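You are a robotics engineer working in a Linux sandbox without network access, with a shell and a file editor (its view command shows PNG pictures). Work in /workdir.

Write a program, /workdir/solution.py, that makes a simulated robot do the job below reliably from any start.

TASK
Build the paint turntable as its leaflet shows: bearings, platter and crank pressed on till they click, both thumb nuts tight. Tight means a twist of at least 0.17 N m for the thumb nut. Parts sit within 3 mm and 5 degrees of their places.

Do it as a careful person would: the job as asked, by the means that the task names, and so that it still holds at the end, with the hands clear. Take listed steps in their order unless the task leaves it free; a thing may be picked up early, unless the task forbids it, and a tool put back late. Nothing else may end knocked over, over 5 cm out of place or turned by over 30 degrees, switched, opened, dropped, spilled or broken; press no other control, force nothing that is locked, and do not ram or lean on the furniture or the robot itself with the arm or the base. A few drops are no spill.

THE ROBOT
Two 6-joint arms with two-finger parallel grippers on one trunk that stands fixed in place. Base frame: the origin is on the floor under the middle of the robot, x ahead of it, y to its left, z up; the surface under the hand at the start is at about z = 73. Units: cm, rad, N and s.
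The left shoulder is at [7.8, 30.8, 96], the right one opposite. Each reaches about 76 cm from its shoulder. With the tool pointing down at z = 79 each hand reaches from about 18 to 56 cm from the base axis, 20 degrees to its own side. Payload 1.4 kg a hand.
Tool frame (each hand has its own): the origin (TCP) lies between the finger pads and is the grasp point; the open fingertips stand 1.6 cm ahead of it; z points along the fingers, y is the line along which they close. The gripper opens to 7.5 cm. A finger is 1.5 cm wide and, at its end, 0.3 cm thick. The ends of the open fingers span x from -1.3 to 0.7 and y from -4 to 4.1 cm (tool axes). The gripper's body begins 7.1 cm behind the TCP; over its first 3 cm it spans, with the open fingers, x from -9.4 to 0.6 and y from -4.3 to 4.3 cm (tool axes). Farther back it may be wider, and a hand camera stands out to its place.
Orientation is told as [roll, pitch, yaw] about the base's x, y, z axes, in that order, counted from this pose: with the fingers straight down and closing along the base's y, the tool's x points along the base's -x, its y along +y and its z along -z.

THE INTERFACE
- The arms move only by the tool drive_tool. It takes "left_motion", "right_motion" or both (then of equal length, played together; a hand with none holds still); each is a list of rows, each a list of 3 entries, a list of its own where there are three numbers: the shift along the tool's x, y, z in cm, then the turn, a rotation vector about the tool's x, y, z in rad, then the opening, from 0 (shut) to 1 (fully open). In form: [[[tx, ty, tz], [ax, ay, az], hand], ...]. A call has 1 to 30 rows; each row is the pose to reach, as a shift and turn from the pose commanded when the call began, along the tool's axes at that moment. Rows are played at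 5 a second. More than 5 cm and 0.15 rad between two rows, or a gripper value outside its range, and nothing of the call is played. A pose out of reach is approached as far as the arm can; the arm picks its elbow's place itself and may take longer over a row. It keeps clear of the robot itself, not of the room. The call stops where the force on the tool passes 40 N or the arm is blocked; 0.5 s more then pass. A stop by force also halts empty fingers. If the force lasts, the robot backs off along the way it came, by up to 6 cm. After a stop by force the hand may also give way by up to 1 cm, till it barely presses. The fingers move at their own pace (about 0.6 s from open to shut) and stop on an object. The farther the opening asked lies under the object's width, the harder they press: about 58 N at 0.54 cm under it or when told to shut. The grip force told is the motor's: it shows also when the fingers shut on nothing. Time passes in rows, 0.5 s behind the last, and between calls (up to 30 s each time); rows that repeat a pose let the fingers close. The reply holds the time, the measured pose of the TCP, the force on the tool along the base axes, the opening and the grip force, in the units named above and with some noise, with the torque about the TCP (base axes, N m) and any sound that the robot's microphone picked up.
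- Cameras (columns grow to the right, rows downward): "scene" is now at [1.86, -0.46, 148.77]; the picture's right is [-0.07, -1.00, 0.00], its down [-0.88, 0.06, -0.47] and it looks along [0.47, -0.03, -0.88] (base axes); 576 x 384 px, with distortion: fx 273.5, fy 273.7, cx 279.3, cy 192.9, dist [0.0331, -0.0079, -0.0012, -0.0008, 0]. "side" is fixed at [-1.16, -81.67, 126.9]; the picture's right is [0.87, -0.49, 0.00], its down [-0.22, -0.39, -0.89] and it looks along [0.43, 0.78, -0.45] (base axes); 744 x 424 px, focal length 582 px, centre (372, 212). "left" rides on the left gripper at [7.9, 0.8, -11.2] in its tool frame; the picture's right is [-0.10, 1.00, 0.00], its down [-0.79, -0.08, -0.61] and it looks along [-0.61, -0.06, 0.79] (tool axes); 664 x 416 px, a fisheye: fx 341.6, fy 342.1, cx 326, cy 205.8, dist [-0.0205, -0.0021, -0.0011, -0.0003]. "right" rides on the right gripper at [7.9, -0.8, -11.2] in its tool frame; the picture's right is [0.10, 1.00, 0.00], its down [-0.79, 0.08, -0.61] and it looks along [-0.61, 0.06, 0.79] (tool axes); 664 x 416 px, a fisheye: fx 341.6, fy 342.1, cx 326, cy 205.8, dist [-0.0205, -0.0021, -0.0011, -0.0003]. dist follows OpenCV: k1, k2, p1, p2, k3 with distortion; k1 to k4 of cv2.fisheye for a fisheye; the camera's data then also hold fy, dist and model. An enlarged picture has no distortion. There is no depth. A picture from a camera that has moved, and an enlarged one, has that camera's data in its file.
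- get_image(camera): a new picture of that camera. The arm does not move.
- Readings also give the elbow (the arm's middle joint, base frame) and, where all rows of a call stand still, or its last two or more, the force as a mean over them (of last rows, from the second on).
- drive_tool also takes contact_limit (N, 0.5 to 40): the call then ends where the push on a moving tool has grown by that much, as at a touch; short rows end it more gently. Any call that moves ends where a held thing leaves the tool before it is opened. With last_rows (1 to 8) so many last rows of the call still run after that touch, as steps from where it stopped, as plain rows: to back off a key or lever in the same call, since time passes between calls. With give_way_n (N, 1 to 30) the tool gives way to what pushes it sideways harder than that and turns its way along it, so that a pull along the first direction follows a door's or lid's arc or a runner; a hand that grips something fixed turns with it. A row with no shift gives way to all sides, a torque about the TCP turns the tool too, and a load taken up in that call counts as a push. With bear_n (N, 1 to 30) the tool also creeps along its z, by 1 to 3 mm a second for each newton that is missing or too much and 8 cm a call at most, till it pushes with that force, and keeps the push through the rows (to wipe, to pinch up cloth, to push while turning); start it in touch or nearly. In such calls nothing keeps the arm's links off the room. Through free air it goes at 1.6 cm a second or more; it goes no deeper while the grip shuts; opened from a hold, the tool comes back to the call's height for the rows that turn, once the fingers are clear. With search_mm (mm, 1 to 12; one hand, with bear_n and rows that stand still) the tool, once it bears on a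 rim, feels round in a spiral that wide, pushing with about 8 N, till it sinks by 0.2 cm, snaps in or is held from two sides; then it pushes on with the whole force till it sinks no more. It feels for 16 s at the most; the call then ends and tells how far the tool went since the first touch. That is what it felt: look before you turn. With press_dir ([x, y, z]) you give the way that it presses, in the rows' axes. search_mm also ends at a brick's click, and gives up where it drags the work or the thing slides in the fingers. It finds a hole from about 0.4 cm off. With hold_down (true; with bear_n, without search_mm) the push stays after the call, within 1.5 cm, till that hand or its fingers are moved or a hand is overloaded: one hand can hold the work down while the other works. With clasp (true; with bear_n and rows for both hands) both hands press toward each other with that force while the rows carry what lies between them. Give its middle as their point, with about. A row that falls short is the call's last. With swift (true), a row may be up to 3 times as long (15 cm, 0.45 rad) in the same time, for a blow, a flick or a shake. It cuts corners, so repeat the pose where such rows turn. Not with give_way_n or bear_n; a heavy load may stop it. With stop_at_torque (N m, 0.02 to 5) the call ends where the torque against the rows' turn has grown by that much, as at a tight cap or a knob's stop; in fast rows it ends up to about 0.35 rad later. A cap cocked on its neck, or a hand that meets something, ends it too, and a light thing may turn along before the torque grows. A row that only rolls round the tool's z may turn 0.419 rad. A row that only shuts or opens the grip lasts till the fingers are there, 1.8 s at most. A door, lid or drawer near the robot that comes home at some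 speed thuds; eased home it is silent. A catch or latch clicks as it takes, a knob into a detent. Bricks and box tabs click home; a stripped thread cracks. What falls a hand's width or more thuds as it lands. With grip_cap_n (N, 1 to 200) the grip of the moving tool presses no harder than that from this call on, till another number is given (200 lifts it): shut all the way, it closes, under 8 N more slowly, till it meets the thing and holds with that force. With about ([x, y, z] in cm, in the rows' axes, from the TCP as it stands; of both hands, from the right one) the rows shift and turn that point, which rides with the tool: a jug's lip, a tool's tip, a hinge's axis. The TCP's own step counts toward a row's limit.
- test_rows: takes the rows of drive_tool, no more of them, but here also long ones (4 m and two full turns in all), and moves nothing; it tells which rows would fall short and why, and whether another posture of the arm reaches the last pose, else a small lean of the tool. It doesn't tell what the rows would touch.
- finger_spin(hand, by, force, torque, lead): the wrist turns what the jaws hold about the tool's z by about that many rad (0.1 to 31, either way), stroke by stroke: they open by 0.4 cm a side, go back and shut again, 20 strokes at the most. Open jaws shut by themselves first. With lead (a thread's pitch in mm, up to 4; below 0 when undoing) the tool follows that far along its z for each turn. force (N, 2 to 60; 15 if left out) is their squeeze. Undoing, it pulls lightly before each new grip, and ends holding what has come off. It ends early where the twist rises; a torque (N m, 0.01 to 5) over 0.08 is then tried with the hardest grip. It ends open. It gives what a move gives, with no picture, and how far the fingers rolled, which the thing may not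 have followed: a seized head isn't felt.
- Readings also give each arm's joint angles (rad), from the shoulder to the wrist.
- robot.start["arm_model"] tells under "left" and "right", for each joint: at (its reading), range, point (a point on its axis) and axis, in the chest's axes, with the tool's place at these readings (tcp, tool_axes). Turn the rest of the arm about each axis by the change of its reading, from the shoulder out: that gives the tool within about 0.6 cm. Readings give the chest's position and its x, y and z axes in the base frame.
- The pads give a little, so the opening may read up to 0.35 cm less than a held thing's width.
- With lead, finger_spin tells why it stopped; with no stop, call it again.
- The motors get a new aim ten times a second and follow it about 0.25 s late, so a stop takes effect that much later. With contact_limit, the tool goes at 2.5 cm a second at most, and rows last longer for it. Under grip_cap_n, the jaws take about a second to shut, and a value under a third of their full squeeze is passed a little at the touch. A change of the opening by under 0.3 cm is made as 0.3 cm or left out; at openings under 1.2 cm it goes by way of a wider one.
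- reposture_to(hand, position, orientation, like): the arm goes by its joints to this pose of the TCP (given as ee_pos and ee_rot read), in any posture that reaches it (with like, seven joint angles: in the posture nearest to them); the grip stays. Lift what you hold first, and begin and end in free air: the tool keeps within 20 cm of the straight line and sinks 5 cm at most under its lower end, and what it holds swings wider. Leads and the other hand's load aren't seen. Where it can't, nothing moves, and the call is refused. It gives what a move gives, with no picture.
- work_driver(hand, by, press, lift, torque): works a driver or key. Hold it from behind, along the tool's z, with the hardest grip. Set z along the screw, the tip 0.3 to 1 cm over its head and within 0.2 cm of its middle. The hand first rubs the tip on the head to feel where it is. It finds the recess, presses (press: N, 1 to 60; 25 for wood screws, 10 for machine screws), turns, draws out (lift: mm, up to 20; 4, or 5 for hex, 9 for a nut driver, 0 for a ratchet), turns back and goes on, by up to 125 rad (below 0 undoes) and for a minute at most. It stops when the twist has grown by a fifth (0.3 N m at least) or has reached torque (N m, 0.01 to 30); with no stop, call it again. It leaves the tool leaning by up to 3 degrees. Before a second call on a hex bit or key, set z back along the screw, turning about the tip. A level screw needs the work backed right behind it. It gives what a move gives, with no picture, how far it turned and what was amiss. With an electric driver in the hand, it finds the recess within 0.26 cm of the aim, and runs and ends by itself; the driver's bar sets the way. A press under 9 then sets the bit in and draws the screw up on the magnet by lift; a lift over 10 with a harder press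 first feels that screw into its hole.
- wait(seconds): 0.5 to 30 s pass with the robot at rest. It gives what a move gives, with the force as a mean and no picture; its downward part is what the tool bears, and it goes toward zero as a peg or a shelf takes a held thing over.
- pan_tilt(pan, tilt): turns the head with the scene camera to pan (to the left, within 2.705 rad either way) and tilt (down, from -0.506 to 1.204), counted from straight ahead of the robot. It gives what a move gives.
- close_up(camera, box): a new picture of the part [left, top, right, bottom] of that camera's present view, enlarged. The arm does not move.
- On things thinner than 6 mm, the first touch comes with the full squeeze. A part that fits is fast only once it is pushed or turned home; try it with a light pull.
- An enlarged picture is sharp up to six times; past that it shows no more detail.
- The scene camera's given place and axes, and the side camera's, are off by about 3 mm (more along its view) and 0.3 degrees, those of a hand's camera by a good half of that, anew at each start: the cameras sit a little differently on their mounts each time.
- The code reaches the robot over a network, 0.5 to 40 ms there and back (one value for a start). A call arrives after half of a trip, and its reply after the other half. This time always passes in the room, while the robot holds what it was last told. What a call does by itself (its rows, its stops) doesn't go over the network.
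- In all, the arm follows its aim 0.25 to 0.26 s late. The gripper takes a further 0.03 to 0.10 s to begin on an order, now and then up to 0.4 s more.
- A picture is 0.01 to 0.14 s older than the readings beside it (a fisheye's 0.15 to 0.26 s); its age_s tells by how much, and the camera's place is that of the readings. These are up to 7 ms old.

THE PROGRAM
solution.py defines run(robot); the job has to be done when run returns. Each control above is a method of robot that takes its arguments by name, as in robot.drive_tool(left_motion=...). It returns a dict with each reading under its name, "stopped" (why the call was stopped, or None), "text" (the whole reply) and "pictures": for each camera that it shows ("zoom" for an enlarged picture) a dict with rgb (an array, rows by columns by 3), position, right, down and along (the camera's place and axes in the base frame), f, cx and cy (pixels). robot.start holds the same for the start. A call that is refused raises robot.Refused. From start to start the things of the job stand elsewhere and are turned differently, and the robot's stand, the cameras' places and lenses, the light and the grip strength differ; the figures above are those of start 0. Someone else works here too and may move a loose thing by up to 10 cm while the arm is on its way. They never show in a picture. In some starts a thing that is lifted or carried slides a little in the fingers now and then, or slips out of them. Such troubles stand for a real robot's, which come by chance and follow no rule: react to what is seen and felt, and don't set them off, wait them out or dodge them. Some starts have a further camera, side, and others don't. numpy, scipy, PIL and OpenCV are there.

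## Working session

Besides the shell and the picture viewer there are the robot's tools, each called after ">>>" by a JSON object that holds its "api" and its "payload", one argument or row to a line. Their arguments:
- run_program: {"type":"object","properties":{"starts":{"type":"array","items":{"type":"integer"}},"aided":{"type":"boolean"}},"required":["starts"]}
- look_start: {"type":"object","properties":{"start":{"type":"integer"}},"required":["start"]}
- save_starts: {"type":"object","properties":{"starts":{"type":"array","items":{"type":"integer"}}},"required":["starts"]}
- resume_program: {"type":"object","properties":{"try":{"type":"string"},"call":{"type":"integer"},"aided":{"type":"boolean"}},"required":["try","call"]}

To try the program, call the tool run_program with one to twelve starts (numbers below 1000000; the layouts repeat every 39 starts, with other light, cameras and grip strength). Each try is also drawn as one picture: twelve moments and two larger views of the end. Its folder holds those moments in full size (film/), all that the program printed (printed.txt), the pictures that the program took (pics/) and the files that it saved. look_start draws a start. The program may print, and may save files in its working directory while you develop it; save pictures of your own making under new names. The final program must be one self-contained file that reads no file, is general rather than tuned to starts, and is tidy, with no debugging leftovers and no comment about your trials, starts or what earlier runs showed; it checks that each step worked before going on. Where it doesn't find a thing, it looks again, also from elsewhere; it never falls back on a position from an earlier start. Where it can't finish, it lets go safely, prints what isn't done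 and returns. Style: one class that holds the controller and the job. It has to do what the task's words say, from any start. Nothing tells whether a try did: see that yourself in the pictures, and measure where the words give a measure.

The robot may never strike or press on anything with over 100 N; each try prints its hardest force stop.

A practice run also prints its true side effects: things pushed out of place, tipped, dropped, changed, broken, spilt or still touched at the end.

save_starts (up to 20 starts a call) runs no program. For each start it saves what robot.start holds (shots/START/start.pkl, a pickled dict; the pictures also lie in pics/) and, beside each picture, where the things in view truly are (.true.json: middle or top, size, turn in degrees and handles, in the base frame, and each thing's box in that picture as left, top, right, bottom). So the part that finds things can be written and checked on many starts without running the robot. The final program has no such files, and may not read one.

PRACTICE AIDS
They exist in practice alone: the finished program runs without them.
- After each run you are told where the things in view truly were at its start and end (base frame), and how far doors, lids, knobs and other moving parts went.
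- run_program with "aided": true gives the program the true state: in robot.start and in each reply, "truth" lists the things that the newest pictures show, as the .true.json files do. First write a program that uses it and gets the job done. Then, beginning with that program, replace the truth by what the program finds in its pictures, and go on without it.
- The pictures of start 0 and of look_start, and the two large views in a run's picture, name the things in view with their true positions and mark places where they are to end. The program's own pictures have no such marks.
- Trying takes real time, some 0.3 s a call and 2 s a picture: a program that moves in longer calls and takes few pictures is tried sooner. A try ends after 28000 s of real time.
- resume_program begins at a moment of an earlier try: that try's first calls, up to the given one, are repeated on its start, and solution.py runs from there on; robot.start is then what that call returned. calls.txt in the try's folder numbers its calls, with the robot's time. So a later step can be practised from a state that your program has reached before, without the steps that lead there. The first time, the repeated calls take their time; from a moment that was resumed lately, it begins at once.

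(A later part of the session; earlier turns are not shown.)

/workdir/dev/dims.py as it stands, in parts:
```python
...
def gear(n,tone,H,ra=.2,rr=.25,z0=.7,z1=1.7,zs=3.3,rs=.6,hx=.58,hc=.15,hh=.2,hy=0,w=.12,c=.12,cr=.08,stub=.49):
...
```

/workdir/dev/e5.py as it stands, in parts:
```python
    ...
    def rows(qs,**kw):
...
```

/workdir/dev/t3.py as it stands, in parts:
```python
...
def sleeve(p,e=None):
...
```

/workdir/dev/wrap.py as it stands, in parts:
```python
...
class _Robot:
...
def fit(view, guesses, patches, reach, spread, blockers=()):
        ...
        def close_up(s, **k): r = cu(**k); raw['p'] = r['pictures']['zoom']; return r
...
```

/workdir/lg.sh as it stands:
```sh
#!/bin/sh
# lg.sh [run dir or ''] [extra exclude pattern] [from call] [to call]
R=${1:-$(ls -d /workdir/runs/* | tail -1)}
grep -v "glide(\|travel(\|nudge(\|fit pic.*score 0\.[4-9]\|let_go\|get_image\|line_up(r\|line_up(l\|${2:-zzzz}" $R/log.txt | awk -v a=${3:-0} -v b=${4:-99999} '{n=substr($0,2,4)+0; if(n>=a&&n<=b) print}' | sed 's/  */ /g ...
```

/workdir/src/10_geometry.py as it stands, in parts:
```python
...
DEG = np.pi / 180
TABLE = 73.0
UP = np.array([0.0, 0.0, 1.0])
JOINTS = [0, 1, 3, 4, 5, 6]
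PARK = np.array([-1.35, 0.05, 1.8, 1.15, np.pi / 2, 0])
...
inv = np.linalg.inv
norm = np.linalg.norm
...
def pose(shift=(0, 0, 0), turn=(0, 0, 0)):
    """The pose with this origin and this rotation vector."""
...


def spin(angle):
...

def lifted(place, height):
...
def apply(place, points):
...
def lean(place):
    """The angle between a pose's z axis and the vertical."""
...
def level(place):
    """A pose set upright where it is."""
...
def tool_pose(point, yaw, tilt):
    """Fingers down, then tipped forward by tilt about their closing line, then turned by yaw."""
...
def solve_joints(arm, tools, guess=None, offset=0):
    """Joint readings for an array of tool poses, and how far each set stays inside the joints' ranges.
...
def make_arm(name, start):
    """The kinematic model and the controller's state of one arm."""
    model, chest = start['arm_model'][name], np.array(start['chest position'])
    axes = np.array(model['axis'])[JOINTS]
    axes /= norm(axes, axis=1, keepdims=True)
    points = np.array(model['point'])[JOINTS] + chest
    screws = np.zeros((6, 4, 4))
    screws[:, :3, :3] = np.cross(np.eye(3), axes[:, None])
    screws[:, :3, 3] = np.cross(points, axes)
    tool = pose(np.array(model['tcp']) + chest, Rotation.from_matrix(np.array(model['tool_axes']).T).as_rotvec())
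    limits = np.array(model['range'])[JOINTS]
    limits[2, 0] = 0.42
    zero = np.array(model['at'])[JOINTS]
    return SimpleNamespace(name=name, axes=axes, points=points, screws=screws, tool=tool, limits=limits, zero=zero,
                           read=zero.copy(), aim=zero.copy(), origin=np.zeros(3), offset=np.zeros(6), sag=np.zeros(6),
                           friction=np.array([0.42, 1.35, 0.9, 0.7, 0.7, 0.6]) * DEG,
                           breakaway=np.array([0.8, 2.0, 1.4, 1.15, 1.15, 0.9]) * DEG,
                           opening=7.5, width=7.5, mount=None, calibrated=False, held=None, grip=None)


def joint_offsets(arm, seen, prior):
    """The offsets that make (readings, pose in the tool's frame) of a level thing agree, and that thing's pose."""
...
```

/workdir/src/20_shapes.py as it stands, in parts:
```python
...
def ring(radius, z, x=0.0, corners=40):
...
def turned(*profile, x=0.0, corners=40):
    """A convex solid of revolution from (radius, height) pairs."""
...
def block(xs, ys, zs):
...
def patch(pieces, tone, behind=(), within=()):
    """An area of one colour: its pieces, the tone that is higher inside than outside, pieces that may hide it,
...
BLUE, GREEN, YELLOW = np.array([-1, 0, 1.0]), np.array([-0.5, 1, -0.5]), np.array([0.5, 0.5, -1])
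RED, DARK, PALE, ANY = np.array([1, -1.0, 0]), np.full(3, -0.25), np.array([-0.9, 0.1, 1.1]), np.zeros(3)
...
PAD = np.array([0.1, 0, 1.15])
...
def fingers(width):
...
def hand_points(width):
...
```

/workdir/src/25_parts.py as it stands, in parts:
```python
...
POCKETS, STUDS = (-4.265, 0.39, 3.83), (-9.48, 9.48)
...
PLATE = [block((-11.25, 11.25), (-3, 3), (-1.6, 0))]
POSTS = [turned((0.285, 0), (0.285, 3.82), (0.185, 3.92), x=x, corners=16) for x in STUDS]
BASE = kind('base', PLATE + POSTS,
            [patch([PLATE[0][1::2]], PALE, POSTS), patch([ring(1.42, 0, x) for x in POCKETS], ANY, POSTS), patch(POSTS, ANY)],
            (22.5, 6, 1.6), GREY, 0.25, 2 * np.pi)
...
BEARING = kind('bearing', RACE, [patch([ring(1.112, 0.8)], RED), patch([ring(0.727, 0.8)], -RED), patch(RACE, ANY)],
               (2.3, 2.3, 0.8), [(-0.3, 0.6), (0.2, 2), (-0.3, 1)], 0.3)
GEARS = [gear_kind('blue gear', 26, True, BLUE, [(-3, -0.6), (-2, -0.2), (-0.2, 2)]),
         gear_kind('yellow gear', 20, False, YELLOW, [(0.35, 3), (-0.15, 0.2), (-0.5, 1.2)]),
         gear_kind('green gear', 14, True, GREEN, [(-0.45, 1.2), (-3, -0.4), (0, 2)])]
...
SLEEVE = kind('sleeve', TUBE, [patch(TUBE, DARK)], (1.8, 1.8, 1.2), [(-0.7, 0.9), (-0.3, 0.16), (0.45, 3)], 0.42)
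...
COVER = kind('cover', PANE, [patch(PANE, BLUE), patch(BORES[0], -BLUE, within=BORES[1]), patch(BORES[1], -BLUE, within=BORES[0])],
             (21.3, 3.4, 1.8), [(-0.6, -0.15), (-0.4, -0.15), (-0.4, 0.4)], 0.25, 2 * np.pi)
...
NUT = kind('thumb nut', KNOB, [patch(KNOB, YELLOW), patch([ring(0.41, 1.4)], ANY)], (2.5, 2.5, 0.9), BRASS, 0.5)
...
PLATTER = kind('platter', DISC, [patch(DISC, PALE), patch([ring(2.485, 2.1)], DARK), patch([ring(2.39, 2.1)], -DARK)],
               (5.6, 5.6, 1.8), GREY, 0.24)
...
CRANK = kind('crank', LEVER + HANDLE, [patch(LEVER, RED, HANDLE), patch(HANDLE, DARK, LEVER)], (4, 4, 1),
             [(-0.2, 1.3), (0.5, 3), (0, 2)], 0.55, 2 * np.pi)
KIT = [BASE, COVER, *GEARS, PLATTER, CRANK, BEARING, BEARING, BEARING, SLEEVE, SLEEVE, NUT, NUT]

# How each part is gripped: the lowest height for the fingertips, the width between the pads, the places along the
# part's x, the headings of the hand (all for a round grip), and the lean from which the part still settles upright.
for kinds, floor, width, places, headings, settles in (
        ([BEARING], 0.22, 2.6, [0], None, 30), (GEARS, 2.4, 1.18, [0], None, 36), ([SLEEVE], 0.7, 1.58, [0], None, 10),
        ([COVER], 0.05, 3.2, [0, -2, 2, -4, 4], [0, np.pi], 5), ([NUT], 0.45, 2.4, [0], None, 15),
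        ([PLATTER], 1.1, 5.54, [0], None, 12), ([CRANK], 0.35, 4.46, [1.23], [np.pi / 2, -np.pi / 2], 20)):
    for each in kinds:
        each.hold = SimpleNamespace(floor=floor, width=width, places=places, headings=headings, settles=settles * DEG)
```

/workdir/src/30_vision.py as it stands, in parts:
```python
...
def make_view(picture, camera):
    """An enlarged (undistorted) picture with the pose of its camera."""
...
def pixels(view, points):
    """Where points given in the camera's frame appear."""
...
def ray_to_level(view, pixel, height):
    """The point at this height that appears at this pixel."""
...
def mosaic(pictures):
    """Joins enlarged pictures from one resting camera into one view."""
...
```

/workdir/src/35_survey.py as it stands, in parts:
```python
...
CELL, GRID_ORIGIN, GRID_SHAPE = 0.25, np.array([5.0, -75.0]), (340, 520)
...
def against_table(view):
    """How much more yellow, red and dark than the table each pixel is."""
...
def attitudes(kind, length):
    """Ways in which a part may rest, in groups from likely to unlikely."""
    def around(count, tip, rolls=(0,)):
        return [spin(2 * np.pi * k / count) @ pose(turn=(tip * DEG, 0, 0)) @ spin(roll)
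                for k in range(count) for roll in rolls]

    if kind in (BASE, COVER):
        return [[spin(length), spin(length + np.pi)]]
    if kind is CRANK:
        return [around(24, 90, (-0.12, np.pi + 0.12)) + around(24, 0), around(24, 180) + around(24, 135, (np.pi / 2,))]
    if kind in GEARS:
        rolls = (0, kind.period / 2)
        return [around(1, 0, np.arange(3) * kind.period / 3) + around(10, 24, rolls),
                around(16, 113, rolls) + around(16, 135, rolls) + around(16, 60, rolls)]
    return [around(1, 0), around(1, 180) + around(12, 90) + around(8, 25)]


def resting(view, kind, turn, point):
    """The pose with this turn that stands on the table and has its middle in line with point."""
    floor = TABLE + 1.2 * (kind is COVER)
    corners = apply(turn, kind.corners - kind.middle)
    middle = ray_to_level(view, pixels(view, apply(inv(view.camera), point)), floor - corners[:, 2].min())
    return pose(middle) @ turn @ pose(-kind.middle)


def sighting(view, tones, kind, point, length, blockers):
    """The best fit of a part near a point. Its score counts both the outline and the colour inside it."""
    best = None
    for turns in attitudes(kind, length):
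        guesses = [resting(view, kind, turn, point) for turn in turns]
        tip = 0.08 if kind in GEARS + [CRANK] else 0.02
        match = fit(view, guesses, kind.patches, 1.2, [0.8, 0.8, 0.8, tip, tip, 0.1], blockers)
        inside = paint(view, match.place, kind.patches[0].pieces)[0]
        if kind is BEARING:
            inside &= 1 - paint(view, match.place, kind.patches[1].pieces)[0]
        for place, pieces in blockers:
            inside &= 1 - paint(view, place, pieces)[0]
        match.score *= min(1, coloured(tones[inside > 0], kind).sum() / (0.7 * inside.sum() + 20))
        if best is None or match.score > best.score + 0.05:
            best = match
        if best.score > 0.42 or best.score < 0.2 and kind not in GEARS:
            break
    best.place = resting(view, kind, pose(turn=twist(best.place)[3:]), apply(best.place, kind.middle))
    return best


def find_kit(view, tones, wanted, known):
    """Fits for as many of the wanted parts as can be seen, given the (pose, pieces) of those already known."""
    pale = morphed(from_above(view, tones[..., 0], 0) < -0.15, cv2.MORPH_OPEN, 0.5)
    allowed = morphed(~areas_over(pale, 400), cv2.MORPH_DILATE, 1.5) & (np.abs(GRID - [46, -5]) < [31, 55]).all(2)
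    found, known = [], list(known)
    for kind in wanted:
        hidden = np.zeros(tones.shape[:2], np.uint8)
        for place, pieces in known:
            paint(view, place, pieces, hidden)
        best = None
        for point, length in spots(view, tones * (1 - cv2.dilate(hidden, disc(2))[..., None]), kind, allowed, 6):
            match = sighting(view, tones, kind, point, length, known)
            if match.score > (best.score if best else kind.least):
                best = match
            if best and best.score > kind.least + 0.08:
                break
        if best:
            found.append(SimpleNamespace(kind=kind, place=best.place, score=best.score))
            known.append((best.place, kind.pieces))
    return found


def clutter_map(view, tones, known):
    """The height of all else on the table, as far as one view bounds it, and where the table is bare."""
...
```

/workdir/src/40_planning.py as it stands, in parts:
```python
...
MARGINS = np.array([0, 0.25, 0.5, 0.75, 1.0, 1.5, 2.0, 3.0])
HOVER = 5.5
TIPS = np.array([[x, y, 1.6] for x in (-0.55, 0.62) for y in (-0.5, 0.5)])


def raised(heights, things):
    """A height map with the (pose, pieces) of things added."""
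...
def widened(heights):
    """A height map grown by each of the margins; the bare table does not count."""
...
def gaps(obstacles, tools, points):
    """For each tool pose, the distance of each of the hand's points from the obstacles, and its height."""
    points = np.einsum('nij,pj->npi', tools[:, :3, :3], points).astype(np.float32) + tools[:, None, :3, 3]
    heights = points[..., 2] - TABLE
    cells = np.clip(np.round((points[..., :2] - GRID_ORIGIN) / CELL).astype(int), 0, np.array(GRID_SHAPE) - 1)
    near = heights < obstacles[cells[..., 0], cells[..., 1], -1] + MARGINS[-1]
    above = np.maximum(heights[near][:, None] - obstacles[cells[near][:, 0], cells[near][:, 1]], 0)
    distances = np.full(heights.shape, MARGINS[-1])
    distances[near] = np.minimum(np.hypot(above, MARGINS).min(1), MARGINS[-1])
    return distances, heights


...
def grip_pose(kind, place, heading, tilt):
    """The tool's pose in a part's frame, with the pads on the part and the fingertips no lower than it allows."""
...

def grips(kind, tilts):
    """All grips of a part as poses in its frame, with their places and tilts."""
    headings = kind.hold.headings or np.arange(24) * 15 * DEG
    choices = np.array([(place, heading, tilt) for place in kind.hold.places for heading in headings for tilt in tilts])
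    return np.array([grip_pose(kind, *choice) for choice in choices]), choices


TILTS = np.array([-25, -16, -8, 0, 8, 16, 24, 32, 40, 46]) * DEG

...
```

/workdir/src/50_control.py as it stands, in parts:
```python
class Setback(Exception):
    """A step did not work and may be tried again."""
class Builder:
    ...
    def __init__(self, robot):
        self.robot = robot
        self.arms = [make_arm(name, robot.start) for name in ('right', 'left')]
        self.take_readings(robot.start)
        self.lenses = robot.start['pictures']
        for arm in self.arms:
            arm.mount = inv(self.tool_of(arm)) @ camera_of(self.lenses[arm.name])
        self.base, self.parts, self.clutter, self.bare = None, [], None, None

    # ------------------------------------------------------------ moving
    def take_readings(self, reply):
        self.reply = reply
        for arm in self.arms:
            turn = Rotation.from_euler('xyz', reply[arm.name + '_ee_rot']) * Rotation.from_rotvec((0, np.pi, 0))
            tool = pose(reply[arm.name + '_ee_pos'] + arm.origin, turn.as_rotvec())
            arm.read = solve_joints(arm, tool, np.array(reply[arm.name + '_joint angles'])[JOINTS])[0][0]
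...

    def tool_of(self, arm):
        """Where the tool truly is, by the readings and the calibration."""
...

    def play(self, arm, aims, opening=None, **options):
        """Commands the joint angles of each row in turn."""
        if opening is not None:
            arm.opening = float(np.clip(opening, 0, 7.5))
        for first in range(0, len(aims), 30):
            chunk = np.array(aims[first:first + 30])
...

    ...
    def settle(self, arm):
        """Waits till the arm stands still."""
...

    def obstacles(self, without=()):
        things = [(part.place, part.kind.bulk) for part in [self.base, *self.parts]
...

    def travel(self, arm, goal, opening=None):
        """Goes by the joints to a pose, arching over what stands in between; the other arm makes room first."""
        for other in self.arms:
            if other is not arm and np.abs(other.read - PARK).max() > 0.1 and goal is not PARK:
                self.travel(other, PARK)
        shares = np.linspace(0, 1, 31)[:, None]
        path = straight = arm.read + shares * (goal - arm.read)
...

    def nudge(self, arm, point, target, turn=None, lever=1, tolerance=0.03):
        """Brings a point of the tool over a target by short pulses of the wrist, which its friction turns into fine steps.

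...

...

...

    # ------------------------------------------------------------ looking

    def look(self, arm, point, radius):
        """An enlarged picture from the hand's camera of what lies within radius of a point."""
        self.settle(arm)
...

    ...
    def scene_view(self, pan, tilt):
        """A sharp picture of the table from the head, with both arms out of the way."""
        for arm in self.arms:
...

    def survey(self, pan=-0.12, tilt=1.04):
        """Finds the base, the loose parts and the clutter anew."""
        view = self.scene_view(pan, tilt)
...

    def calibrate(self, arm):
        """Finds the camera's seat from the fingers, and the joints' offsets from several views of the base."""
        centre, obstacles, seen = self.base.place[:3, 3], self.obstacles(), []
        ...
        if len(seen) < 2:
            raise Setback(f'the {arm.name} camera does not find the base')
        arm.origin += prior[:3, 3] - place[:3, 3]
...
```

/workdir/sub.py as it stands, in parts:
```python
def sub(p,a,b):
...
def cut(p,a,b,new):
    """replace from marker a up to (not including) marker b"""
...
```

View /workdir/runs/030_start12/v525.jpg

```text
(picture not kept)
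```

```bash
cd /workdir && sed -n '/^def run/,$p' runs/033_start12/solution.py; ./lg.sh runs/033_start12 "fit pic" | tail -32 | cut -c1-150; ./lg.sh runs/032_start12 "fit pic\|stroke(\|see_nut" | tail -30 | cut -c1-130
```

```text
def run(robot):
    b = restore(robot, '/workdir/runs/030_start12/ck0338.pkl')
    step = mkstep(NUT, STUDS[1], 2.8, 3.85)
    arm, part = fetch0(b, step)
    base, local = b.line_up(arm, step)
    b.lower(arm, local[2, 3] - step.entry + 0.1, 1.0); base = check(b, arm, base, step)
    b.wiggle(arm, 3, 0.3); base = check(b, arm, base, step)
    b.let_go(arm); part.seat = step.seat; plan = b.plan_strokes(part, [arm]); log('plan', plan.cost, len(plan.holds), plan.angles[[0, -1]] / DEG)
    part.seat = pose((STUDS[1], 0, 3.35)); b.rise(arm, 3)
    b.travel(arm, solve_joints(arm, lifted(b.base.place @ step.seat @ plan.holds[0], 3), plan.angles[0], arm.offset)[0][0], 3.8)
    base = b.see_nut(arm, part); log('nut z', part.seat[2, 3])
    b.glide(arm, base @ step.seat @ plan.holds[0], 4)
    base = b.see_nut(arm, part); log('nut z', part.seat[2, 3])
    for k in range(20):
        path = solve_joints(arm, base @ step.seat @ plan.holds, plan.angles, arm.offset)[0]
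        b.stroke(arm, path, 0, 2, grip_cap_n=8)
        b.stroke(arm, path[::-1], 3.8)
        base = b.see_nut(arm, part); log('nut z', round(part.seat[2, 3], 3), 'base', base[:3, 3], round(heading(base) / DEG, 1), 'pad', apply(inv(base) @ b.tool_of(arm), PAD))
    checkpoint(b)
    for force, cap in ((0, 20), (0, 200), (12, 200)):
        fine = np.array([spin(-k * 1.5 * DEG) @ plan.holds[0] for k in range(26)])
        path = solve_joints(arm, base @ step.seat @ fine, plan.angles[0], arm.offset)[0]
        b.glide(arm, base @ step.seat @ fine[0], 4); b.relax(arm); b.play(arm, [arm.aim] * 3, 0, grip_cap_n=cap)
        log('force', force, 'cap', cap, 'grip', b.reply['right_grip_force']); t0 = b.tool_of(arm)
        path += arm.read - path[0]
        for k in range(1, 13):
            aim = path[k] + arm.sag - force * forward(arm, path[k] + arm.offset)[1][2] / STIFFNESS * (1 + 5 / 12)
            b.play(arm, [aim] * 3)
            log(k * 1.5, 'turned', round(twist(b.tool_of(arm) @ inv(t0))[5] / DEG, 2), 'lag', (path[k] + arm.sag - arm.read) / DEG, 'T', b.reply['right_wrist_torque'], 'F', b.reply['right_wrist_force'])
        b.relax(arm); b.relax(arm, 3.8, 2)
        base = b.see_nut(arm, part); log('nut z', round(part.seat[2, 3], 3), 'base', base[:3, 3], round(heading(base) / DEG, 1))
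[491 695.8] see_nut(right, thumb nut)
[493 696.8] nut z 2.851 base [36.17 -10.03 74.59] -82.9
[496 701.0] force 0 cap 200 grip 49.9
[497 702.1] 1.5 turned -0.17 lag [0.04 -0.2 -0.43 0.21 0.02 1.07] T [0.01, -0.06, 0.11] F [0.8, -0.4, 0.7]
[498 703.2] 3.0 turned -1.09 lag [0.04 -0.04 -0.67 0.22 0.04 1.67] T [0.03, -0.15, 0.23] F [-2.3, -1.7, -0.6]
[499 704.3] 4.5 turned -2.29 lag [0.05 0.1 -0.98 0.33 0.05 1.97] T [0.03, -0.14, 0.25] F [-4.6, -2.6, 0.3]
[500 705.5] 6.0 turned -3.88 lag [-0.04 0.22 -1.24 0.34 0.02 1.79] T [-0.01, -0.16, 0.26] F [-6.3, -2.5, 0.1]
[501 706.6] 7.5 turned -5.25 lag [-0.14 0.32 -1.39 0.39 -0.09 1.81] T [-0.01, -0.15, 0.27] F [-4.5, -2.0, -0.8]
[502 707.7] 9.0 turned -6.8 lag [-0.23 0.48 -1.64 0.44 -0.09 1.68] T [-0.01, -0.12, 0.26] F [-5.4, -3.3, 0.2]
[503 708.9] 10.5 turned -8.05 lag [-0.35 0.48 -1.72 0.39 -0.17 1.81] T [0.03, -0.16, 0.29] F [-6.7, -3.0, -0.1]
[504 710.0] 12.0 turned -9.25 lag [-0.39 0.57 -1.79 0.24 -0.15 2.07] T [0.05, -0.18, 0.32] F [-7.1, -3.0, -0.3]
[505 711.1] 13.5 turned -10.84 lag [-0.35 0.45 -1.59 0.03 -0.06 2.01] T [-0.03, -0.12, 0.35] F [-6.8, -3.0, 0.5]
[506 712.2] 15.0 turned -12.33 lag [-0.36 0.34 -1.44 -0.18 -0.08 2.02] T [-0.08, -0.15, 0.35] F [-7.3, -1.7, 0.0]
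[507 713.4] 16.5 turned -13.65 lag [-0.43 0.53 -1.71 0.09 -0.13 2.12] T [-0.08, -0.06, 0.36] F [-5.2, -0.4, -0.1]
[508 714.5] 18.0 turned -15.13 lag [-0.4 0.52 -1.68 -0.04 -0.02 2.17] T [-0.12, -0.14, 0.34] F [-7.0, -2.2, 0.0]
[510 716.5] see_nut(right, thumb nut)
[512 717.6] nut z 2.829 base [35.83 -10. 74.58] -85.2
[515 721.7] force 12 cap 200 grip 49.8
[516 722.8] 1.5 turned -0.23 lag [0.02 -0.35 -0.53 0.49 0.48 1.05] T [0.01, 0.06, 0.09] F [0.2, -1.4, 13.2]
[517 723.9] 3.0 turned -0.63 lag [0.03 -0.21 -0.81 0.65 0.47 2.16] T [0.01, 0.07, 0.32] F [-2.5, -2.2, 13.6]
[518 725.1] 4.5 turned -1.84 lag [0.02 -0.14 -1.05 0.95 0.33 2.45] T [0.01, 0.03, 0.3] F [-3.7, -2.8, 13.4]
[519 726.2] 6.0 turned -3.09 lag [-0.07 -0.1 -1.14 1. 0.13 2.6 ] T [0.0, 0.11, 0.29] F [-3.0, -2.6, 13.2]
[520 727.3] 7.5 turned -4.76 lag [-0.2 -0.06 -1.24 1.2 -0.04 2.31] T [-0.02, 0.03, 0.3] F [-3.8, -2.2, 13.0]
[521 728.5] 9.0 turned -5.89 lag [-0.3 -0.18 -1.12 1.08 -0.2 2.57] T [-0.02, -0.05, 0.36] F [-4.7, -2.0, 13.0]
[522 729.6] 10.5 turned -6.53 lag [-0.36 -0.01 -1.35 1.23 -0.15 3.38] T [-0.15, 0.07, 0.44] F [-4.8, -1.5, 12.5]
[523 730.7] 12.0 turned -8.01 lag [-0.4 -0.13 -1.23 1.13 -0.2 3.35] T [-0.06, -0.06, 0.45] F [-3.7, -1.6, 13.1]
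[524 731.8] 13.5 turned -9.21 lag [-0.39 -0.13 -1.24 1.13 -0.14 3.66] T [-0.12, 0.01, 0.53] F [-4.8, -0.7, 13.0]
[525 733.0] 15.0 turned -10.88 lag [-0.45 0.03 -1.47 1.45 -0.2 3.43] T [-0.19, 0.16, 0.45] F [-3.4, -1.6, 11.3]
[526 734.1] 16.5 turned -12.42 lag [-0.33 -0.08 -1.29 1.21 -0.08 3.51] T [-0.14, 0.04, 0.44] F [-4.1, -1.8, 13.3]
[527 735.2] 18.0 turned -14.13 lag [-0.36 -0.16 -1.2 1.17 -0.09 3.27] T [0.0, 0.07, 0.45] F [-3.8, -2.7, 14.1]
[529 737.5] see_nut(right, thumb nut)
[531 738.5] nut z 2.827 base [35.87 -10.01 74.57] -85.4
[424 548.0] turned 9 tip [9.76 -0.01 3.21] lean 0.4 F [5.1, 1.0, -0.2] T [0.05, 0.01, 0.11] w 2.32 aim-read [-0.17 -1.17 0.65 -0.8
[428 554.8] nut z 3.123 base [36.26 -9.84 74.64] -82.5 pad [9.57 0.15 3.84]
[429 560.6] turned 10 tip [9.75 0.01 3.23] lean 0.4 F [6.1, 1.7, 0.6] T [0.01, 0.06, 0.09] w 2.35 aim-read [-0.13 -0.99 0.41 -0.49
[432 566.4] nut z 3.095 base [36.29 -9.88 74.62] -82.3 pad [9.47 0.08 3.78]
[433 572.2] turned 11 tip [9.78 0.02 3.18] lean 0.2 F [4.8, 1.5, -0.1] T [0.03, 0.0, 0.09] w 2.3 aim-read [-0.06 -1.25 0.68 -0.69 
[437 579.0] nut z 3.056 base [36.31 -9.85 74.62] -82.2 pad [9.53 0.19 3.84]
[438 584.8] turned 12 tip [9.76 -0.03 3.21] lean 0.5 F [5.3, 2.1, 0.2] T [-0.03, 0.1, 0.08] w 2.32 aim-read [-0.22 -1.14 0.62 -0.7
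[442 591.6] nut z 3.017 base [36.33 -9.88 74.66] -82.0 pad [9.52 0.06 3.8 ]
[443 597.4] turned 13 tip [9.72 0.01 3.2 ] lean 0.5 F [4.7, 1.6, -0.2] T [0.0, -0.07, 0.08] w 2.35 aim-read [-0.28 -1.05 0.46 -0.5
[446 603.1] nut z 2.992 base [36.37 -9.88 74.63] -81.9 pad [9.51 0.11 3.83]
[447 608.9] turned 14 tip [9.74 -0.02 3.22] lean 0.3 F [5.3, -0.1, -0.3] T [0.08, 0.02, 0.06] w 2.3 aim-read [-0.18 -1.18 0.69 -0.
[451 615.7] nut z 2.966 base [36.38 -9.89 74.64] -81.8 pad [9.51 0.14 3.89]
[452 621.7] turned 15 tip [9.75 0.01 3.22] lean 0.4 F [5.2, 0.9, 1.0] T [0.03, 0.0, 0.09] w 2.32 aim-read [-0.19 -1.1 0.58 -0.67 -
[456 628.5] nut z 2.933 base [36.41 -9.9 74.65] -81.6 pad [9.55 0.17 3.84]
[457 634.3] turned 16 tip [9.73 -0.02 3.2 ] lean 0.4 F [5.8, -0.3, 0.5] T [0.04, 0.04, 0.06] w 2.35 aim-read [-0.17 -1.01 0.37 -0.
[460 640.1] nut z 2.897 base [36.4 -9.9 74.64] -81.4 pad [9.59 0.08 3.8 ]
[461 646.1] turned 17 tip [9.71 -0.06 3.2 ] lean 0.3 F [4.6, 1.2, 0.2] T [0.0, 0.05, 0.09] w 2.32 aim-read [-0.19 -1.09 0.47 -0.64
[465 652.9] nut z 2.867 base [36.43 -9.9 74.65] -81.3 pad [9.56 0.08 3.85]
[466 658.7] turned 18 tip [9.68 -0.09 3.15] lean 0.5 F [5.4, 2.4, 0.6] T [-0.03, 0.05, 0.14] w 2.35 aim-read [-0.38 -1.33 0.72 -0.
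[470 665.5] nut z 2.856 base [36.44 -9.91 74.65] -81.3 pad [9.55 0.09 3.83]
[471 671.5] turned 19 tip [9.68 -0.06 3.16] lean 0.4 F [5.3, 1.9, 0.0] T [-0.06, 0.06, 0.15] w 2.35 aim-read [-0.38 -1.18 0.55 -0.
[475 678.2] nut z 2.867 base [36.47 -9.92 74.66] -81.2 pad [9.56 0.1 3.81]
[476 684.0] turned 20 tip [9.73 -0.02 3.18] lean 0.4 F [4.9, 2.3, 0.3] T [-0.08, 0.0, 0.09] w 2.35 aim-read [-0.31 -1.25 0.71 -0.7
[480 690.8] nut z 2.863 base [36.46 -9.91 74.66] -81.0 pad [9.55 0.11 3.85]
[481 696.8] turned 21 tip [9.7 -0.03 3.16] lean 0.4 F [5.3, 0.8, 0.9] T [0.0, 0.02, 0.14] w 2.35 aim-read [-0.26 -1.08 0.4 -0.47 -
[485 703.6] nut z 2.863 base [36.46 -9.92 74.67] -81.0 pad [9.54 0.06 3.82]
[486 709.4] turned 22 tip [9.68 -0.03 3.16] lean 0.5 F [4.9, 1.8, 0.7] T [-0.07, 0.08, 0.18] w 2.35 aim-read [-0.37 -1.06 0.37 -0.
[489 715.2] nut z 2.866 base [36.48 -9.93 74.69] -80.8 pad [9.54 0.01 3.85]
[490 721.0] turned 23 tip [9.72 0.04 3.21] lean 0.5 F [6.7, 1.9, -0.1] T [0.01, 0.04, 0.14] w 2.35 aim-read [-0.35 -1.26 0.83 -0.7
[493 726.7] nut z 2.863 base [36.49 -9.92 74.68] -80.8 pad [9.63 0.19 3.84]
```

```bash
cd /workdir && cp -r src /workdir/dev/src_ctx4 && cat sub.py && python - <<'E'
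from sub import *
# ---- parts: settles, steps
cut('25', "# How each part is gripped", None, '''# How each part is gripped: the lowest height for the fingertips, the width between the pads, the places along the
# part's x, the headings of the hand (all for a round grip), and the lean from which the part still settles on its foot.
for kinds, floor, width, places, headings, settles in (
        ([BEARING], 0.22, 2.6, [0], None, 45), (GEARS, 2.4, 1.18, [0], None, 45), ([SLEEVE], 0.7, 1.58, [0], None, 22),
        ([COVER], 0.05, 3.2, [0, -2, 2, -4, 4], [0, np.pi], 30), ([NUT], 0.45, 2.4, [0], None, 28),
        ([PLATTER], 1.1, 5.54, [0], None, 25), ([CRANK], 0.35, 4.46, [1.23], [np.pi / 2, -np.pi / 2], 27)):
    for each in kinds:
        each.hold = SimpleNamespace(floor=floor, width=width, places=places, headings=headings, settles=settles * DEG)

# The leaflet: each part with its place along the base, and the heights of its foot when seated and at first touch.
LEAFLET = ([(BEARING, x, -0.5, -0.07) for x in POCKETS] + [(gear, x, -0.5, 0.22) for gear, x in zip(GEARS, POCKETS)]
           + [(SLEEVE, x, 0, 3.8) for x in STUDS] + [(COVER, 0, 2, 3.95)] + [(NUT, x, 2.8, 3.9) for x in STUDS]
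           + [(PLATTER, POCKETS[0], 2.95, 4.1), (CRANK, POCKETS[2], 2.95, 4.1)])
SHAFT_ENDS = [patch([turned((0.55, 2.8), (0.55, 3.91), (0.33, 4.18), x=x, corners=16)], tone)
              for x, tone in zip(POCKETS[::2], (BLUE, GREEN))] + [patch([ring(0.59, 2.8, POCKETS[1])], YELLOW)]
''') if False else None
E
cat sub.py
```

```text
def sub(p,a,b):
    import glob
    p=glob.glob(f'/workdir/src/{p}*')[0] if p[0].isdigit() else '/workdir/'+p
    s=open(p).read(); assert a in s,(p,a); open(p,'w').write(s.replace(a,b))
def cut(p,a,b,new):
    """replace from marker a up to (not including) marker b"""
    import glob
    p=glob.glob(f'/workdir/src/{p}*')[0] if p[0].isdigit() else '/workdir/'+p
    s=open(p).read(); i=s.index(a); j=s.index(b,i+1) if b else len(s); open(p,'w').write(s[:i]+new+s[j:])
def sub(p,a,b):
    import glob
    p=glob.glob(f'/workdir/src/{p}*')[0] if p[0].isdigit() else '/workdir/'+p
    s=open(p).read(); assert a in s,(p,a); open(p,'w').write(s.replace(a,b))
def cut(p,a,b,new):
    """replace from marker a up to (not including) marker b"""
    import glob
    p=glob.glob(f'/workdir/src/{p}*')[0] if p[0].isdigit() else '/workdir/'+p
    s=open(p).read(); i=s.index(a); j=s.index(b,i+1) if b else len(s); open(p,'w').write(s[:i]+new+s[j:])
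```

```bash
cd /workdir && python - <<'E'
from sub import *
cut('25', "# How each part is gripped", None, '''# How each part is gripped: the lowest height for the fingertips, the width between the pads, the places along the
# part's x, the headings of the hand (all for a round grip), and the lean from which the part still settles on its foot.
for kinds, floor, width, places, headings, settles in (
        ([BEARING], 0.22, 2.6, [0], None, 45), (GEARS, 2.4, 1.18, [0], None, 45), ([SLEEVE], 0.7, 1.58, [0], None, 22),
        ([COVER], 0.05, 3.2, [0, -2, 2, -4, 4], [0, np.pi], 30), ([NUT], 0.45, 2.4, [0], None, 28),
        ([PLATTER], 1.1, 5.54, [0], None, 25), ([CRANK], 0.35, 4.46, [1.23], [np.pi / 2, -np.pi / 2], 27)):
    for each in kinds:
        each.hold = SimpleNamespace(floor=floor, width=width, places=places, headings=headings, settles=settles * DEG)

# The leaflet: each part with its place along the base, and the heights of its foot when seated and at first touch.
LEAFLET = ([(BEARING, x, -0.5, -0.07) for x in POCKETS] + [(gear, x, -0.5, 0.22) for gear, x in zip(GEARS, POCKETS)]
           + [(SLEEVE, x, 0, 3.8) for x in STUDS] + [(COVER, 0, 2, 3.95)] + [(NUT, x, 2.8, 3.9) for x in STUDS]
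           + [(PLATTER, POCKETS[0], 2.95, 4.1), (CRANK, POCKETS[2], 2.95, 4.1)])
HEXAGON_END = [turned((0.55, 3.3), (0.55, 4.41), (0.33, 4.68), corners=16)]
SHAFT_ENDS = [patch(HEXAGON_END, BLUE), patch([ring(0.59, 3.2)], YELLOW), patch(HEXAGON_END, GREEN)]
COVER_REST = [block((-11.8, 11.8), (-2.3, 2.3), (-1.2, 0.4))]
''')

# ---- survey: floors
cut('35', "    if kind in GEARS:\n        rolls", "def sighting", '''    if kind in GEARS:
        rolls = (0, kind.period / 2)
        return [around(1, 0, np.arange(3) * kind.period / 3) + around(10, 24, rolls),
                [turn for tip in (41, 90, 113, 138) for turn in around(16, tip, rolls)]]
    return [around(1, 0), around(1, 180) + around(12, 90) + around(8, 25)]


def cell_of(points):
    """The grid's row and column under each point."""
    cells = np.clip(np.round((points[..., :2] - GRID_ORIGIN) / CELL).astype(int), 0, np.array(GRID_SHAPE) - 1)
    return cells[..., 0], cells[..., 1]


def floor_under(view, point, ground):
    """The level on which a thing stands that would be at this point if it stood on the table."""
    pixel = pixels(view, apply(inv(view.camera), point))
    rises = [rise for rise in np.arange(0.2, 8, 0.2) if ground[cell_of(ray_to_level(view, pixel, point[2] + rise))] > rise - 0.1]
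    return TABLE + max(rises, default=0)


def resting(view, kind, turn, point, floor):
    """The pose with this turn that stands on the floor and has its middle in line with point."""
    corners = apply(turn, kind.corners - kind.middle)
    middle = ray_to_level(view, pixels(view, apply(inv(view.camera), point)), floor - corners[:, 2].min())
    return pose(middle) @ turn @ pose(-kind.middle)


''')
sub('35', "def sighting(view, tones, kind, point, length, blockers):", "def sighting(view, tones, kind, point, length, floor, blockers):")
sub('35', "resting(view, kind, turn, point) for", "resting(view, kind, turn, point, floor) for")
sub('35', "apply(best.place, kind.middle))\n", "apply(best.place, kind.middle), floor)\n")
sub('35', '''def find_kit(view, tones, wanted, known):
    """Fits for as many of the wanted parts as can be seen, given the (pose, pieces) of those already known."""''',
'''def find_kit(view, tones, wanted, known, ground):
    """Fits for as many of the wanted parts as can be seen.

    known holds the (pose, pieces) of things to pass over, ground the heights of what a part may lie on. Till that is
    known it is None, and the cover lies on its rest.
    """''')
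sub('35', "            match = sighting(view, tones, kind, point, length, known)\n",
"""            floor = TABLE + 1.2 * (kind is COVER) if ground is None else floor_under(view, point, ground)
            match = sighting(view, tones, kind, point, length, floor, known)
""")
sub('35', "SimpleNamespace(kind=kind, place=best.place, score=best.score)", "SimpleNamespace(kind=kind, place=best.place, seat=None, score=best.score)")

# ---- planning
sub('40', '''    cells = np.clip(np.round((points[..., :2] - GRID_ORIGIN) / CELL).astype(int), 0, np.array(GRID_SHAPE) - 1)
    near = heights < obstacles[cells[..., 0], cells[..., 1], -1] + MARGINS[-1]
    above = np.maximum(heights[near][:, None] - obstacles[cells[near][:, 0], cells[near][:, 1]], 0)
''', '''    rows, columns = cell_of(points)
    near = heights < obstacles[rows, columns, -1] + MARGINS[-1]
    above = np.maximum(heights[near][:, None] - obstacles[rows[near], columns[near]], 0)
''')
cut('40', "TILTS = np.array", None, '''def upright_tilt(grips):
    """The tool's tilt at which a part that has this pose in the tool's frame stands upright."""
    return np.arctan2(-grips[..., 0, 2], -grips[..., 2, 2])


def waist_grips(part):
    """Tool poses and widths for grips across an overturned part's widest place, with a level closing line."""
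    kind, corners = part.kind, apply(part.place, part.kind.corners)
    if kind.hold.headings:
        lines = [line for line in part.place[:3, :2].T if abs(line[2]) < 0.3 and np.ptp(corners @ line) < 7]
    elif lean(part.place) > 170 * DEG:
        lines = list(ring(1, 0, corners=24)[:12])
    else:
        lines = [np.cross(UP, part.place[:3, 2]) / np.sin(lean(part.place))]
    tools, widths = [], []
    for line in lines:
        along = corners @ line
        middle = (corners[along < along.min() + 0.05].mean(0) + corners[along > along.max() - 0.05].mean(0)) / 2
        for yaw in np.arctan2(line[1], line[0]) + [-np.pi / 2, np.pi / 2]:
            tools += [tool_pose(middle, yaw, tilt) @ pose(0.2 * UP - PAD) for tilt in WIDE_TILTS]
            widths += [np.ptp(along)] * len(WIDE_TILTS)
    return np.reshape(tools, (-1, 4, 4)), np.array(widths)


def moved_with(kind, tool, old, new):
    """A tool pose that follows a part from its old pose to its new one, but not a round part's turn about its axis."""
    if kind.hold.headings:
        return new @ inv(old) @ tool
    return pose(new[:3, 3], np.cross(old[:3, 2], new[:3, 2])) @ pose(-old[:3, 3]) @ tool


def squared(kind, grip):
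    """A part's pose in the tool's frame once the closing pads have centred it and turned it flat against them."""
    if kind.hold.headings:
        across = grip[:3, np.abs(grip[1, :2]).argmax()]
        across = across * np.sign(across[1])
    else:
        across = np.array([0, 1, 0]) - grip[1, 2] * grip[:3, 2]
    pivot = apply(grip, [kind.hold.places[0], 0, apply(inv(grip), PAD)[2]])
    return pose(pivot * [1, 0, 1], np.cross(across / norm(across), [0, 1, 0])) @ pose(-pivot) @ grip


def opening_for(width):
    return min(width + 1.8, 7.5)
''')
sub('40', "HOVER = 5.5\n", "HOVER = 5.5\nTILTS = np.array([-25, -16, -8, 0, 8, 16, 24, 32, 40, 46]) * DEG\nWIDE_TILTS = np.arange(-44, 65, 4) * DEG\n")
cut('40', "def grips(kind, tilts):", "def upright_tilt", '''def grips(kind):
    """All grips of a standing part as poses in its frame, with their places, headings and tilts."""
    headings = kind.hold.headings or np.arange(24) * 15 * DEG
    choices = np.array([(place, heading, tilt) for place in kind.hold.places for heading in headings for tilt in TILTS])
    return np.array([grip_pose(kind, *choice) for choice in choices]), choices


''')
sub('10', "opening=7.5, width=7.5, mount=None, calibrated=False, held=None, grip=None)", "opening=7.5, width=7.5, squeeze=FULL_GRIP, mount=None, held=None, grip=None, span=None)")
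sub('10', "JOINTS = [", "FULL_GRIP = 200\nJOINTS = [")

# ---- control
sub('50', '''        self.base, self.parts, self.clutter, self.bare = None, [], None, None
''', '''        self.base, self.parts, self.fixtures, self.clutter, self.bare = None, [], [], None, None
        self.steps = [SimpleNamespace(kind=kind, seat=pose((x, 0, z)), entry=entry, part=None, fast=False, done=False)
                      for kind, x, z, entry in LEAFLET]
''')
sub('50', "        self.robot = robot\n", "        self.robot, self.clicked = robot, False\n")
sub('50', "        self.reply = reply\n", "        self.reply = reply\n        self.clicked |= 'snap' in reply['text']\n")
sub('50', '''    def play(self, arm, aims, opening=None, **options):
        """Commands the joint angles of each row in turn."""
        if opening is not None:
            arm.opening = float(np.clip(opening, 0, 7.5))
''', '''    def play(self, arm, aims, opening=None, squeeze=FULL_GRIP):
        """Commands the joint angles of each row in turn."""
        if opening is not None:
            arm.opening = float(np.clip(opening, 0, 7.5))
        options, arm.squeeze = {} if squeeze == arm.squeeze else {'grip_cap_n': squeeze}, squeeze
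''')
cut('50', "    def obstacles(self", "    def travel(", '''    def anchor(self, arm):
        """Makes the robot's aim known again after a stop, by sending the arm to where it is."""
        self.settle(arm)
        arm.aim = arm.read.copy()
        self.take_readings(self.robot.reposture_to(
            hand=arm.name, position=self.reply[arm.name + '_ee_pos'], orientation=self.reply[arm.name + '_ee_rot'],
            like=self.reply[arm.name + '_joint angles']))

    def heights(self, without=None):
        """The height map of all that stands on the table."""
        things = [(part.place, part.kind.bulk) for part in [self.base, *self.parts]
                  if part is not without and all(part is not arm.held for arm in self.arms)]
        return raised(self.clutter, things + self.fixtures)

    def obstacles(self, without=None):
        return widened(self.heights(without))

    def parked(self, arm):
        return np.abs(arm.read - PARK).max() < 0.1

    def park(self, arms):
        for arm in arms:
            if not self.parked(arm):
                self.travel(arm, PARK)

''')
sub('50', '''        for other in self.arms:
            if other is not arm and np.abs(other.read - PARK).max() > 0.1 and goal is not PARK:
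                self.travel(other, PARK)
''', '''        if goal is not PARK:
            self.park([other for other in self.arms if other is not arm])
''')
sub('50', "    def nudge(self", '''    def hover(self, arm, tool, height, guess=None, opening=None):
        """Travels to so high above a tool pose."""
        self.travel(arm, solve_joints(arm, lifted(tool, height), guess, arm.offset)[0][0], opening)

    def nudge(self''')
s = open('src/50_control.py').read(); i = s.index("    # ------------------------------------------------------------ looking")
open('src/50_control.py', 'w').write(s[:i].rstrip('\n') + '\n')
E
cat > src/55_looking.py <<'E'

    # ------------------------------------------------------------ looking

    def look(self, arm, point, radius):
        """An enlarged picture from the hand's camera of what lies within radius of a point."""
        self.settle(arm)
        lens, camera = self.lenses[arm.name], self.tool_of(arm) @ arm.mount
        ray = apply(inv(camera), point)
        middle = [lens['cx'], lens['cy']] + lens['f'] * np.arctan2(norm(ray[:2]), ray[2]) * ray[:2] / norm(ray[:2])
        size = np.array(lens['rgb'].shape[1::-1])
        half = int(np.clip(lens['f'] * np.arctan2(radius, norm(ray)), 56, 195))
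        middle = np.clip(middle, half, size - half).astype(int)
        reply = self.robot.close_up(camera=arm.name, box=[int(edge) for edge in (*(middle - half), *(middle + half))])
        return make_view(reply['pictures']['zoom'], camera)

    def own_fingers(self, arm):
        return [(self.tool_of(arm), fingers(arm.width))]

    def fitted(self, *kinds):
        return [part for part in self.parts if part.seat is not None and part.kind in (kinds or KIT)]

    def loose(self, *kinds):
        return [part for part in self.parts if part.seat is None and part.kind in (kinds or KIT)]

    def assembly(self, gears=(), without=None):
        """The patches of the base and of what is fitted to it, each with what may hide it; of the gears only these."""
        covered = self.fitted(COVER)
        shown = [(part, each) for part in self.fitted(BEARING, SLEEVE) + list(gears) for each in part.kind.patches[:2]]
        if covered:
            shown += [(covered[0], COVER.patches[0])] + [(gear, SHAFT_ENDS[GEARS.index(gear.kind)]) for gear in self.fitted(*GEARS)]
        areas = [(part, [apply(part.seat, piece) for piece in each.pieces], each.tone) for part, each in shown if part is not without]
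        areas += [(None, each.pieces, each.tone) for each in BASE.patches[:2]]
        for x, post in zip(STUDS, POSTS):
            sleeved = any(sleeve.seat[0, 3] == x for sleeve in self.fitted(SLEEVE))
            areas.append((POSTS, [np.maximum(post, [-np.inf, -np.inf, 2.8 if covered else 2 * sleeved])], ANY))
        solids = [(part, apply(part.seat, piece)) for part in self.fitted() for piece in part.kind.bulk]
        solids += [(POSTS, post) for post in POSTS]
        return [patch(pieces, tone, [solid for part, solid in solids if part is not owner
                                     and solid[:, 2].max() > np.vstack(pieces)[:, 2].min() + (0.1 if owner is None else 0.9)])
                for owner, pieces, tone in areas]

    def set_base(self, place):
        self.base.place = level(place)
        self.base.place[2, 3] = TABLE + 1.6
        for part in self.fitted():
            part.place = self.base.place @ part.seat

    def scene_view(self, pan, tilt):
        """A sharp picture of the table from the head, with both arms out of the way."""
        self.park(self.arms)
        self.take_readings(self.robot.pan_tilt(pan=pan, tilt=tilt))
        x, y = int(self.lenses['scene']['cx']), int(self.lenses['scene']['cy'])
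        boxes = [[x + left, y + top, x + left + 150, y + top + 100] for top in (-97, -3) for left in (-210, -75, 60)]
        return mosaic([self.robot.close_up(camera='scene', box=box)['pictures']['zoom'] for box in boxes])

    def missing(self):
        """The parts of the kit whose places are not known."""
        wanted = list(KIT)
        for part in [self.base] * bool(self.base) + self.parts:
            wanted.remove(part.kind)
        return wanted

    def collect(self, view, tones, on_base=False):
        """Adds the missing parts that a view shows on the table, or on the base as well."""
        known, ground = [(part.place, part.kind.bulk) for part in self.parts], None
        if self.base:
            work = [(part.place, part.kind.bulk) for part in [self.base, *self.fitted()]]
            if on_base:
                known = [(part.place, part.kind.bulk) for part in self.loose() + self.fitted(*self.missing())]
            else:
                known += work[:1]
            if self.fixtures:
                ground = raised(np.zeros(GRID_SHAPE), work + self.fixtures)
            elif on_base:
                ground = raised(np.zeros(GRID_SHAPE), work)
        for part in find_kit(view, tones, self.missing(), known, ground):
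            if part.kind is BASE:
                self.base = part
                self.set_base(part.place)
            else:
                self.parts.append(part)

    def survey(self, pan=-0.12, tilt=1.04):
        """Finds the base, the loose parts and the clutter anew."""
        view = self.scene_view(pan, tilt)
        tones = against_table(view)
        if self.base:
            turns = [self.base.place @ spin(turn) for turn in np.arange(-10, 11) * 3 * DEG]
            match = fit(view, turns, self.assembly(), 11, [1, 1, 0.1, 0.003, 0.003, 0.04])
            if match.score > BASE.least and norm(apply(match.place, PLATE[0]) - apply(self.base.place, PLATE[0]), axis=1).max() > 1.2:
                self.set_base(match.place)
        self.parts = self.fitted()
        self.collect(view, tones)
        if not self.base:
            raise Setback('the base is not in sight')
        self.clutter, self.bare = clutter_map(view, tones, [(part.place, part.kind.bulk) for part in [self.base, *self.parts]])

    def view_from_above(self, arm, centre, swing=0.0, tip=0.0):
        """Takes the hand's camera to where it overlooks a point. Returns whether the arm can do that."""
        bearing, ray = np.arctan2(*(centre - arm.points[0])[1::-1]), np.array([-np.sin(0.35), 0, np.cos(0.35)])
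        choices = np.array([(distance, tilt, share) for distance in (25, 29, 34, 40, 48)
                            for tilt in np.arange(6) * 0.15 for share in (1, 0.6, 0.3)])
        tools = np.array([tool_pose(centre, bearing + swing * share, tilt) @ pose(-arm.mount[:3, 3] - distance * ray)
                          for distance, tilt, share in choices])
        angles, room = solve_joints(arm, tools, offset=arm.offset)
        distances, heights = gaps(self.obstacles(), tools, hand_points(7.5))
        costs = choices[:, 0] / 10 + 2 * np.abs(choices[:, 1] - tip) - 2 * choices[:, 2]
        costs[(room < 0.1) | (heights.min(1) < 8.5) | (distances.min(1) < 3)] = np.inf
        if np.isfinite(costs.min()):
            self.travel(arm, angles[costs.argmin()], 7.5)
        return np.isfinite(costs.min())

    def calibrate(self, arm):
        """Finds the camera's seat from the fingers, and the joints' offsets from several views of the base."""
        prior, seen = self.base.place, []
        for swing, tip in ((0, 0), (-0.8, 0.15), (0, 0.55), (0.8, 0.15)):
            if not self.view_from_above(arm, prior[:3, 3], swing, tip):
                continue
            tool = self.tool_of(arm)
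            if not seen:
                match = fit(self.look(arm, tool[:3, 3], 5.5), [tool], [patch(fingers(arm.width), DARK)], 0.6,
                            [0.2, 0.2, 0.2, 0.003, 0.003, 0.003])
                if match.score > 0.35:
                    arm.mount = inv(match.place) @ tool @ arm.mount
            view = self.look(arm, prior[:3, 3], 14)
            turns = (0,) if seen else (0, -0.05, 0.05, -0.1, 0.1)
            match = fit(view, [self.base.place @ spin(turn) for turn in turns], self.assembly(), 4,
                        [2, 2, 2, 0.06, 0.06, 0.06], self.own_fingers(arm))
            if match.score > 0.4:
                seen.append((arm.read.copy(), inv(self.tool_of(arm)) @ match.place))
                arm.offset, place = joint_offsets(arm, seen, prior)
                self.set_base(place)
        if len(seen) < 2:
            raise Setback(f'the {arm.name} camera does not find the base')
        arm.origin += prior[:3, 3] - place[:3, 3]
        self.set_base(pose(prior[:3, 3] - place[:3, 3]) @ place)
E
grep -n "tool = self.tool_of(arm)" dev/src_ctx4/50_control.py
```

```text
138:            tool = self.tool_of(arm)
262:            tool = self.tool_of(arm)
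```

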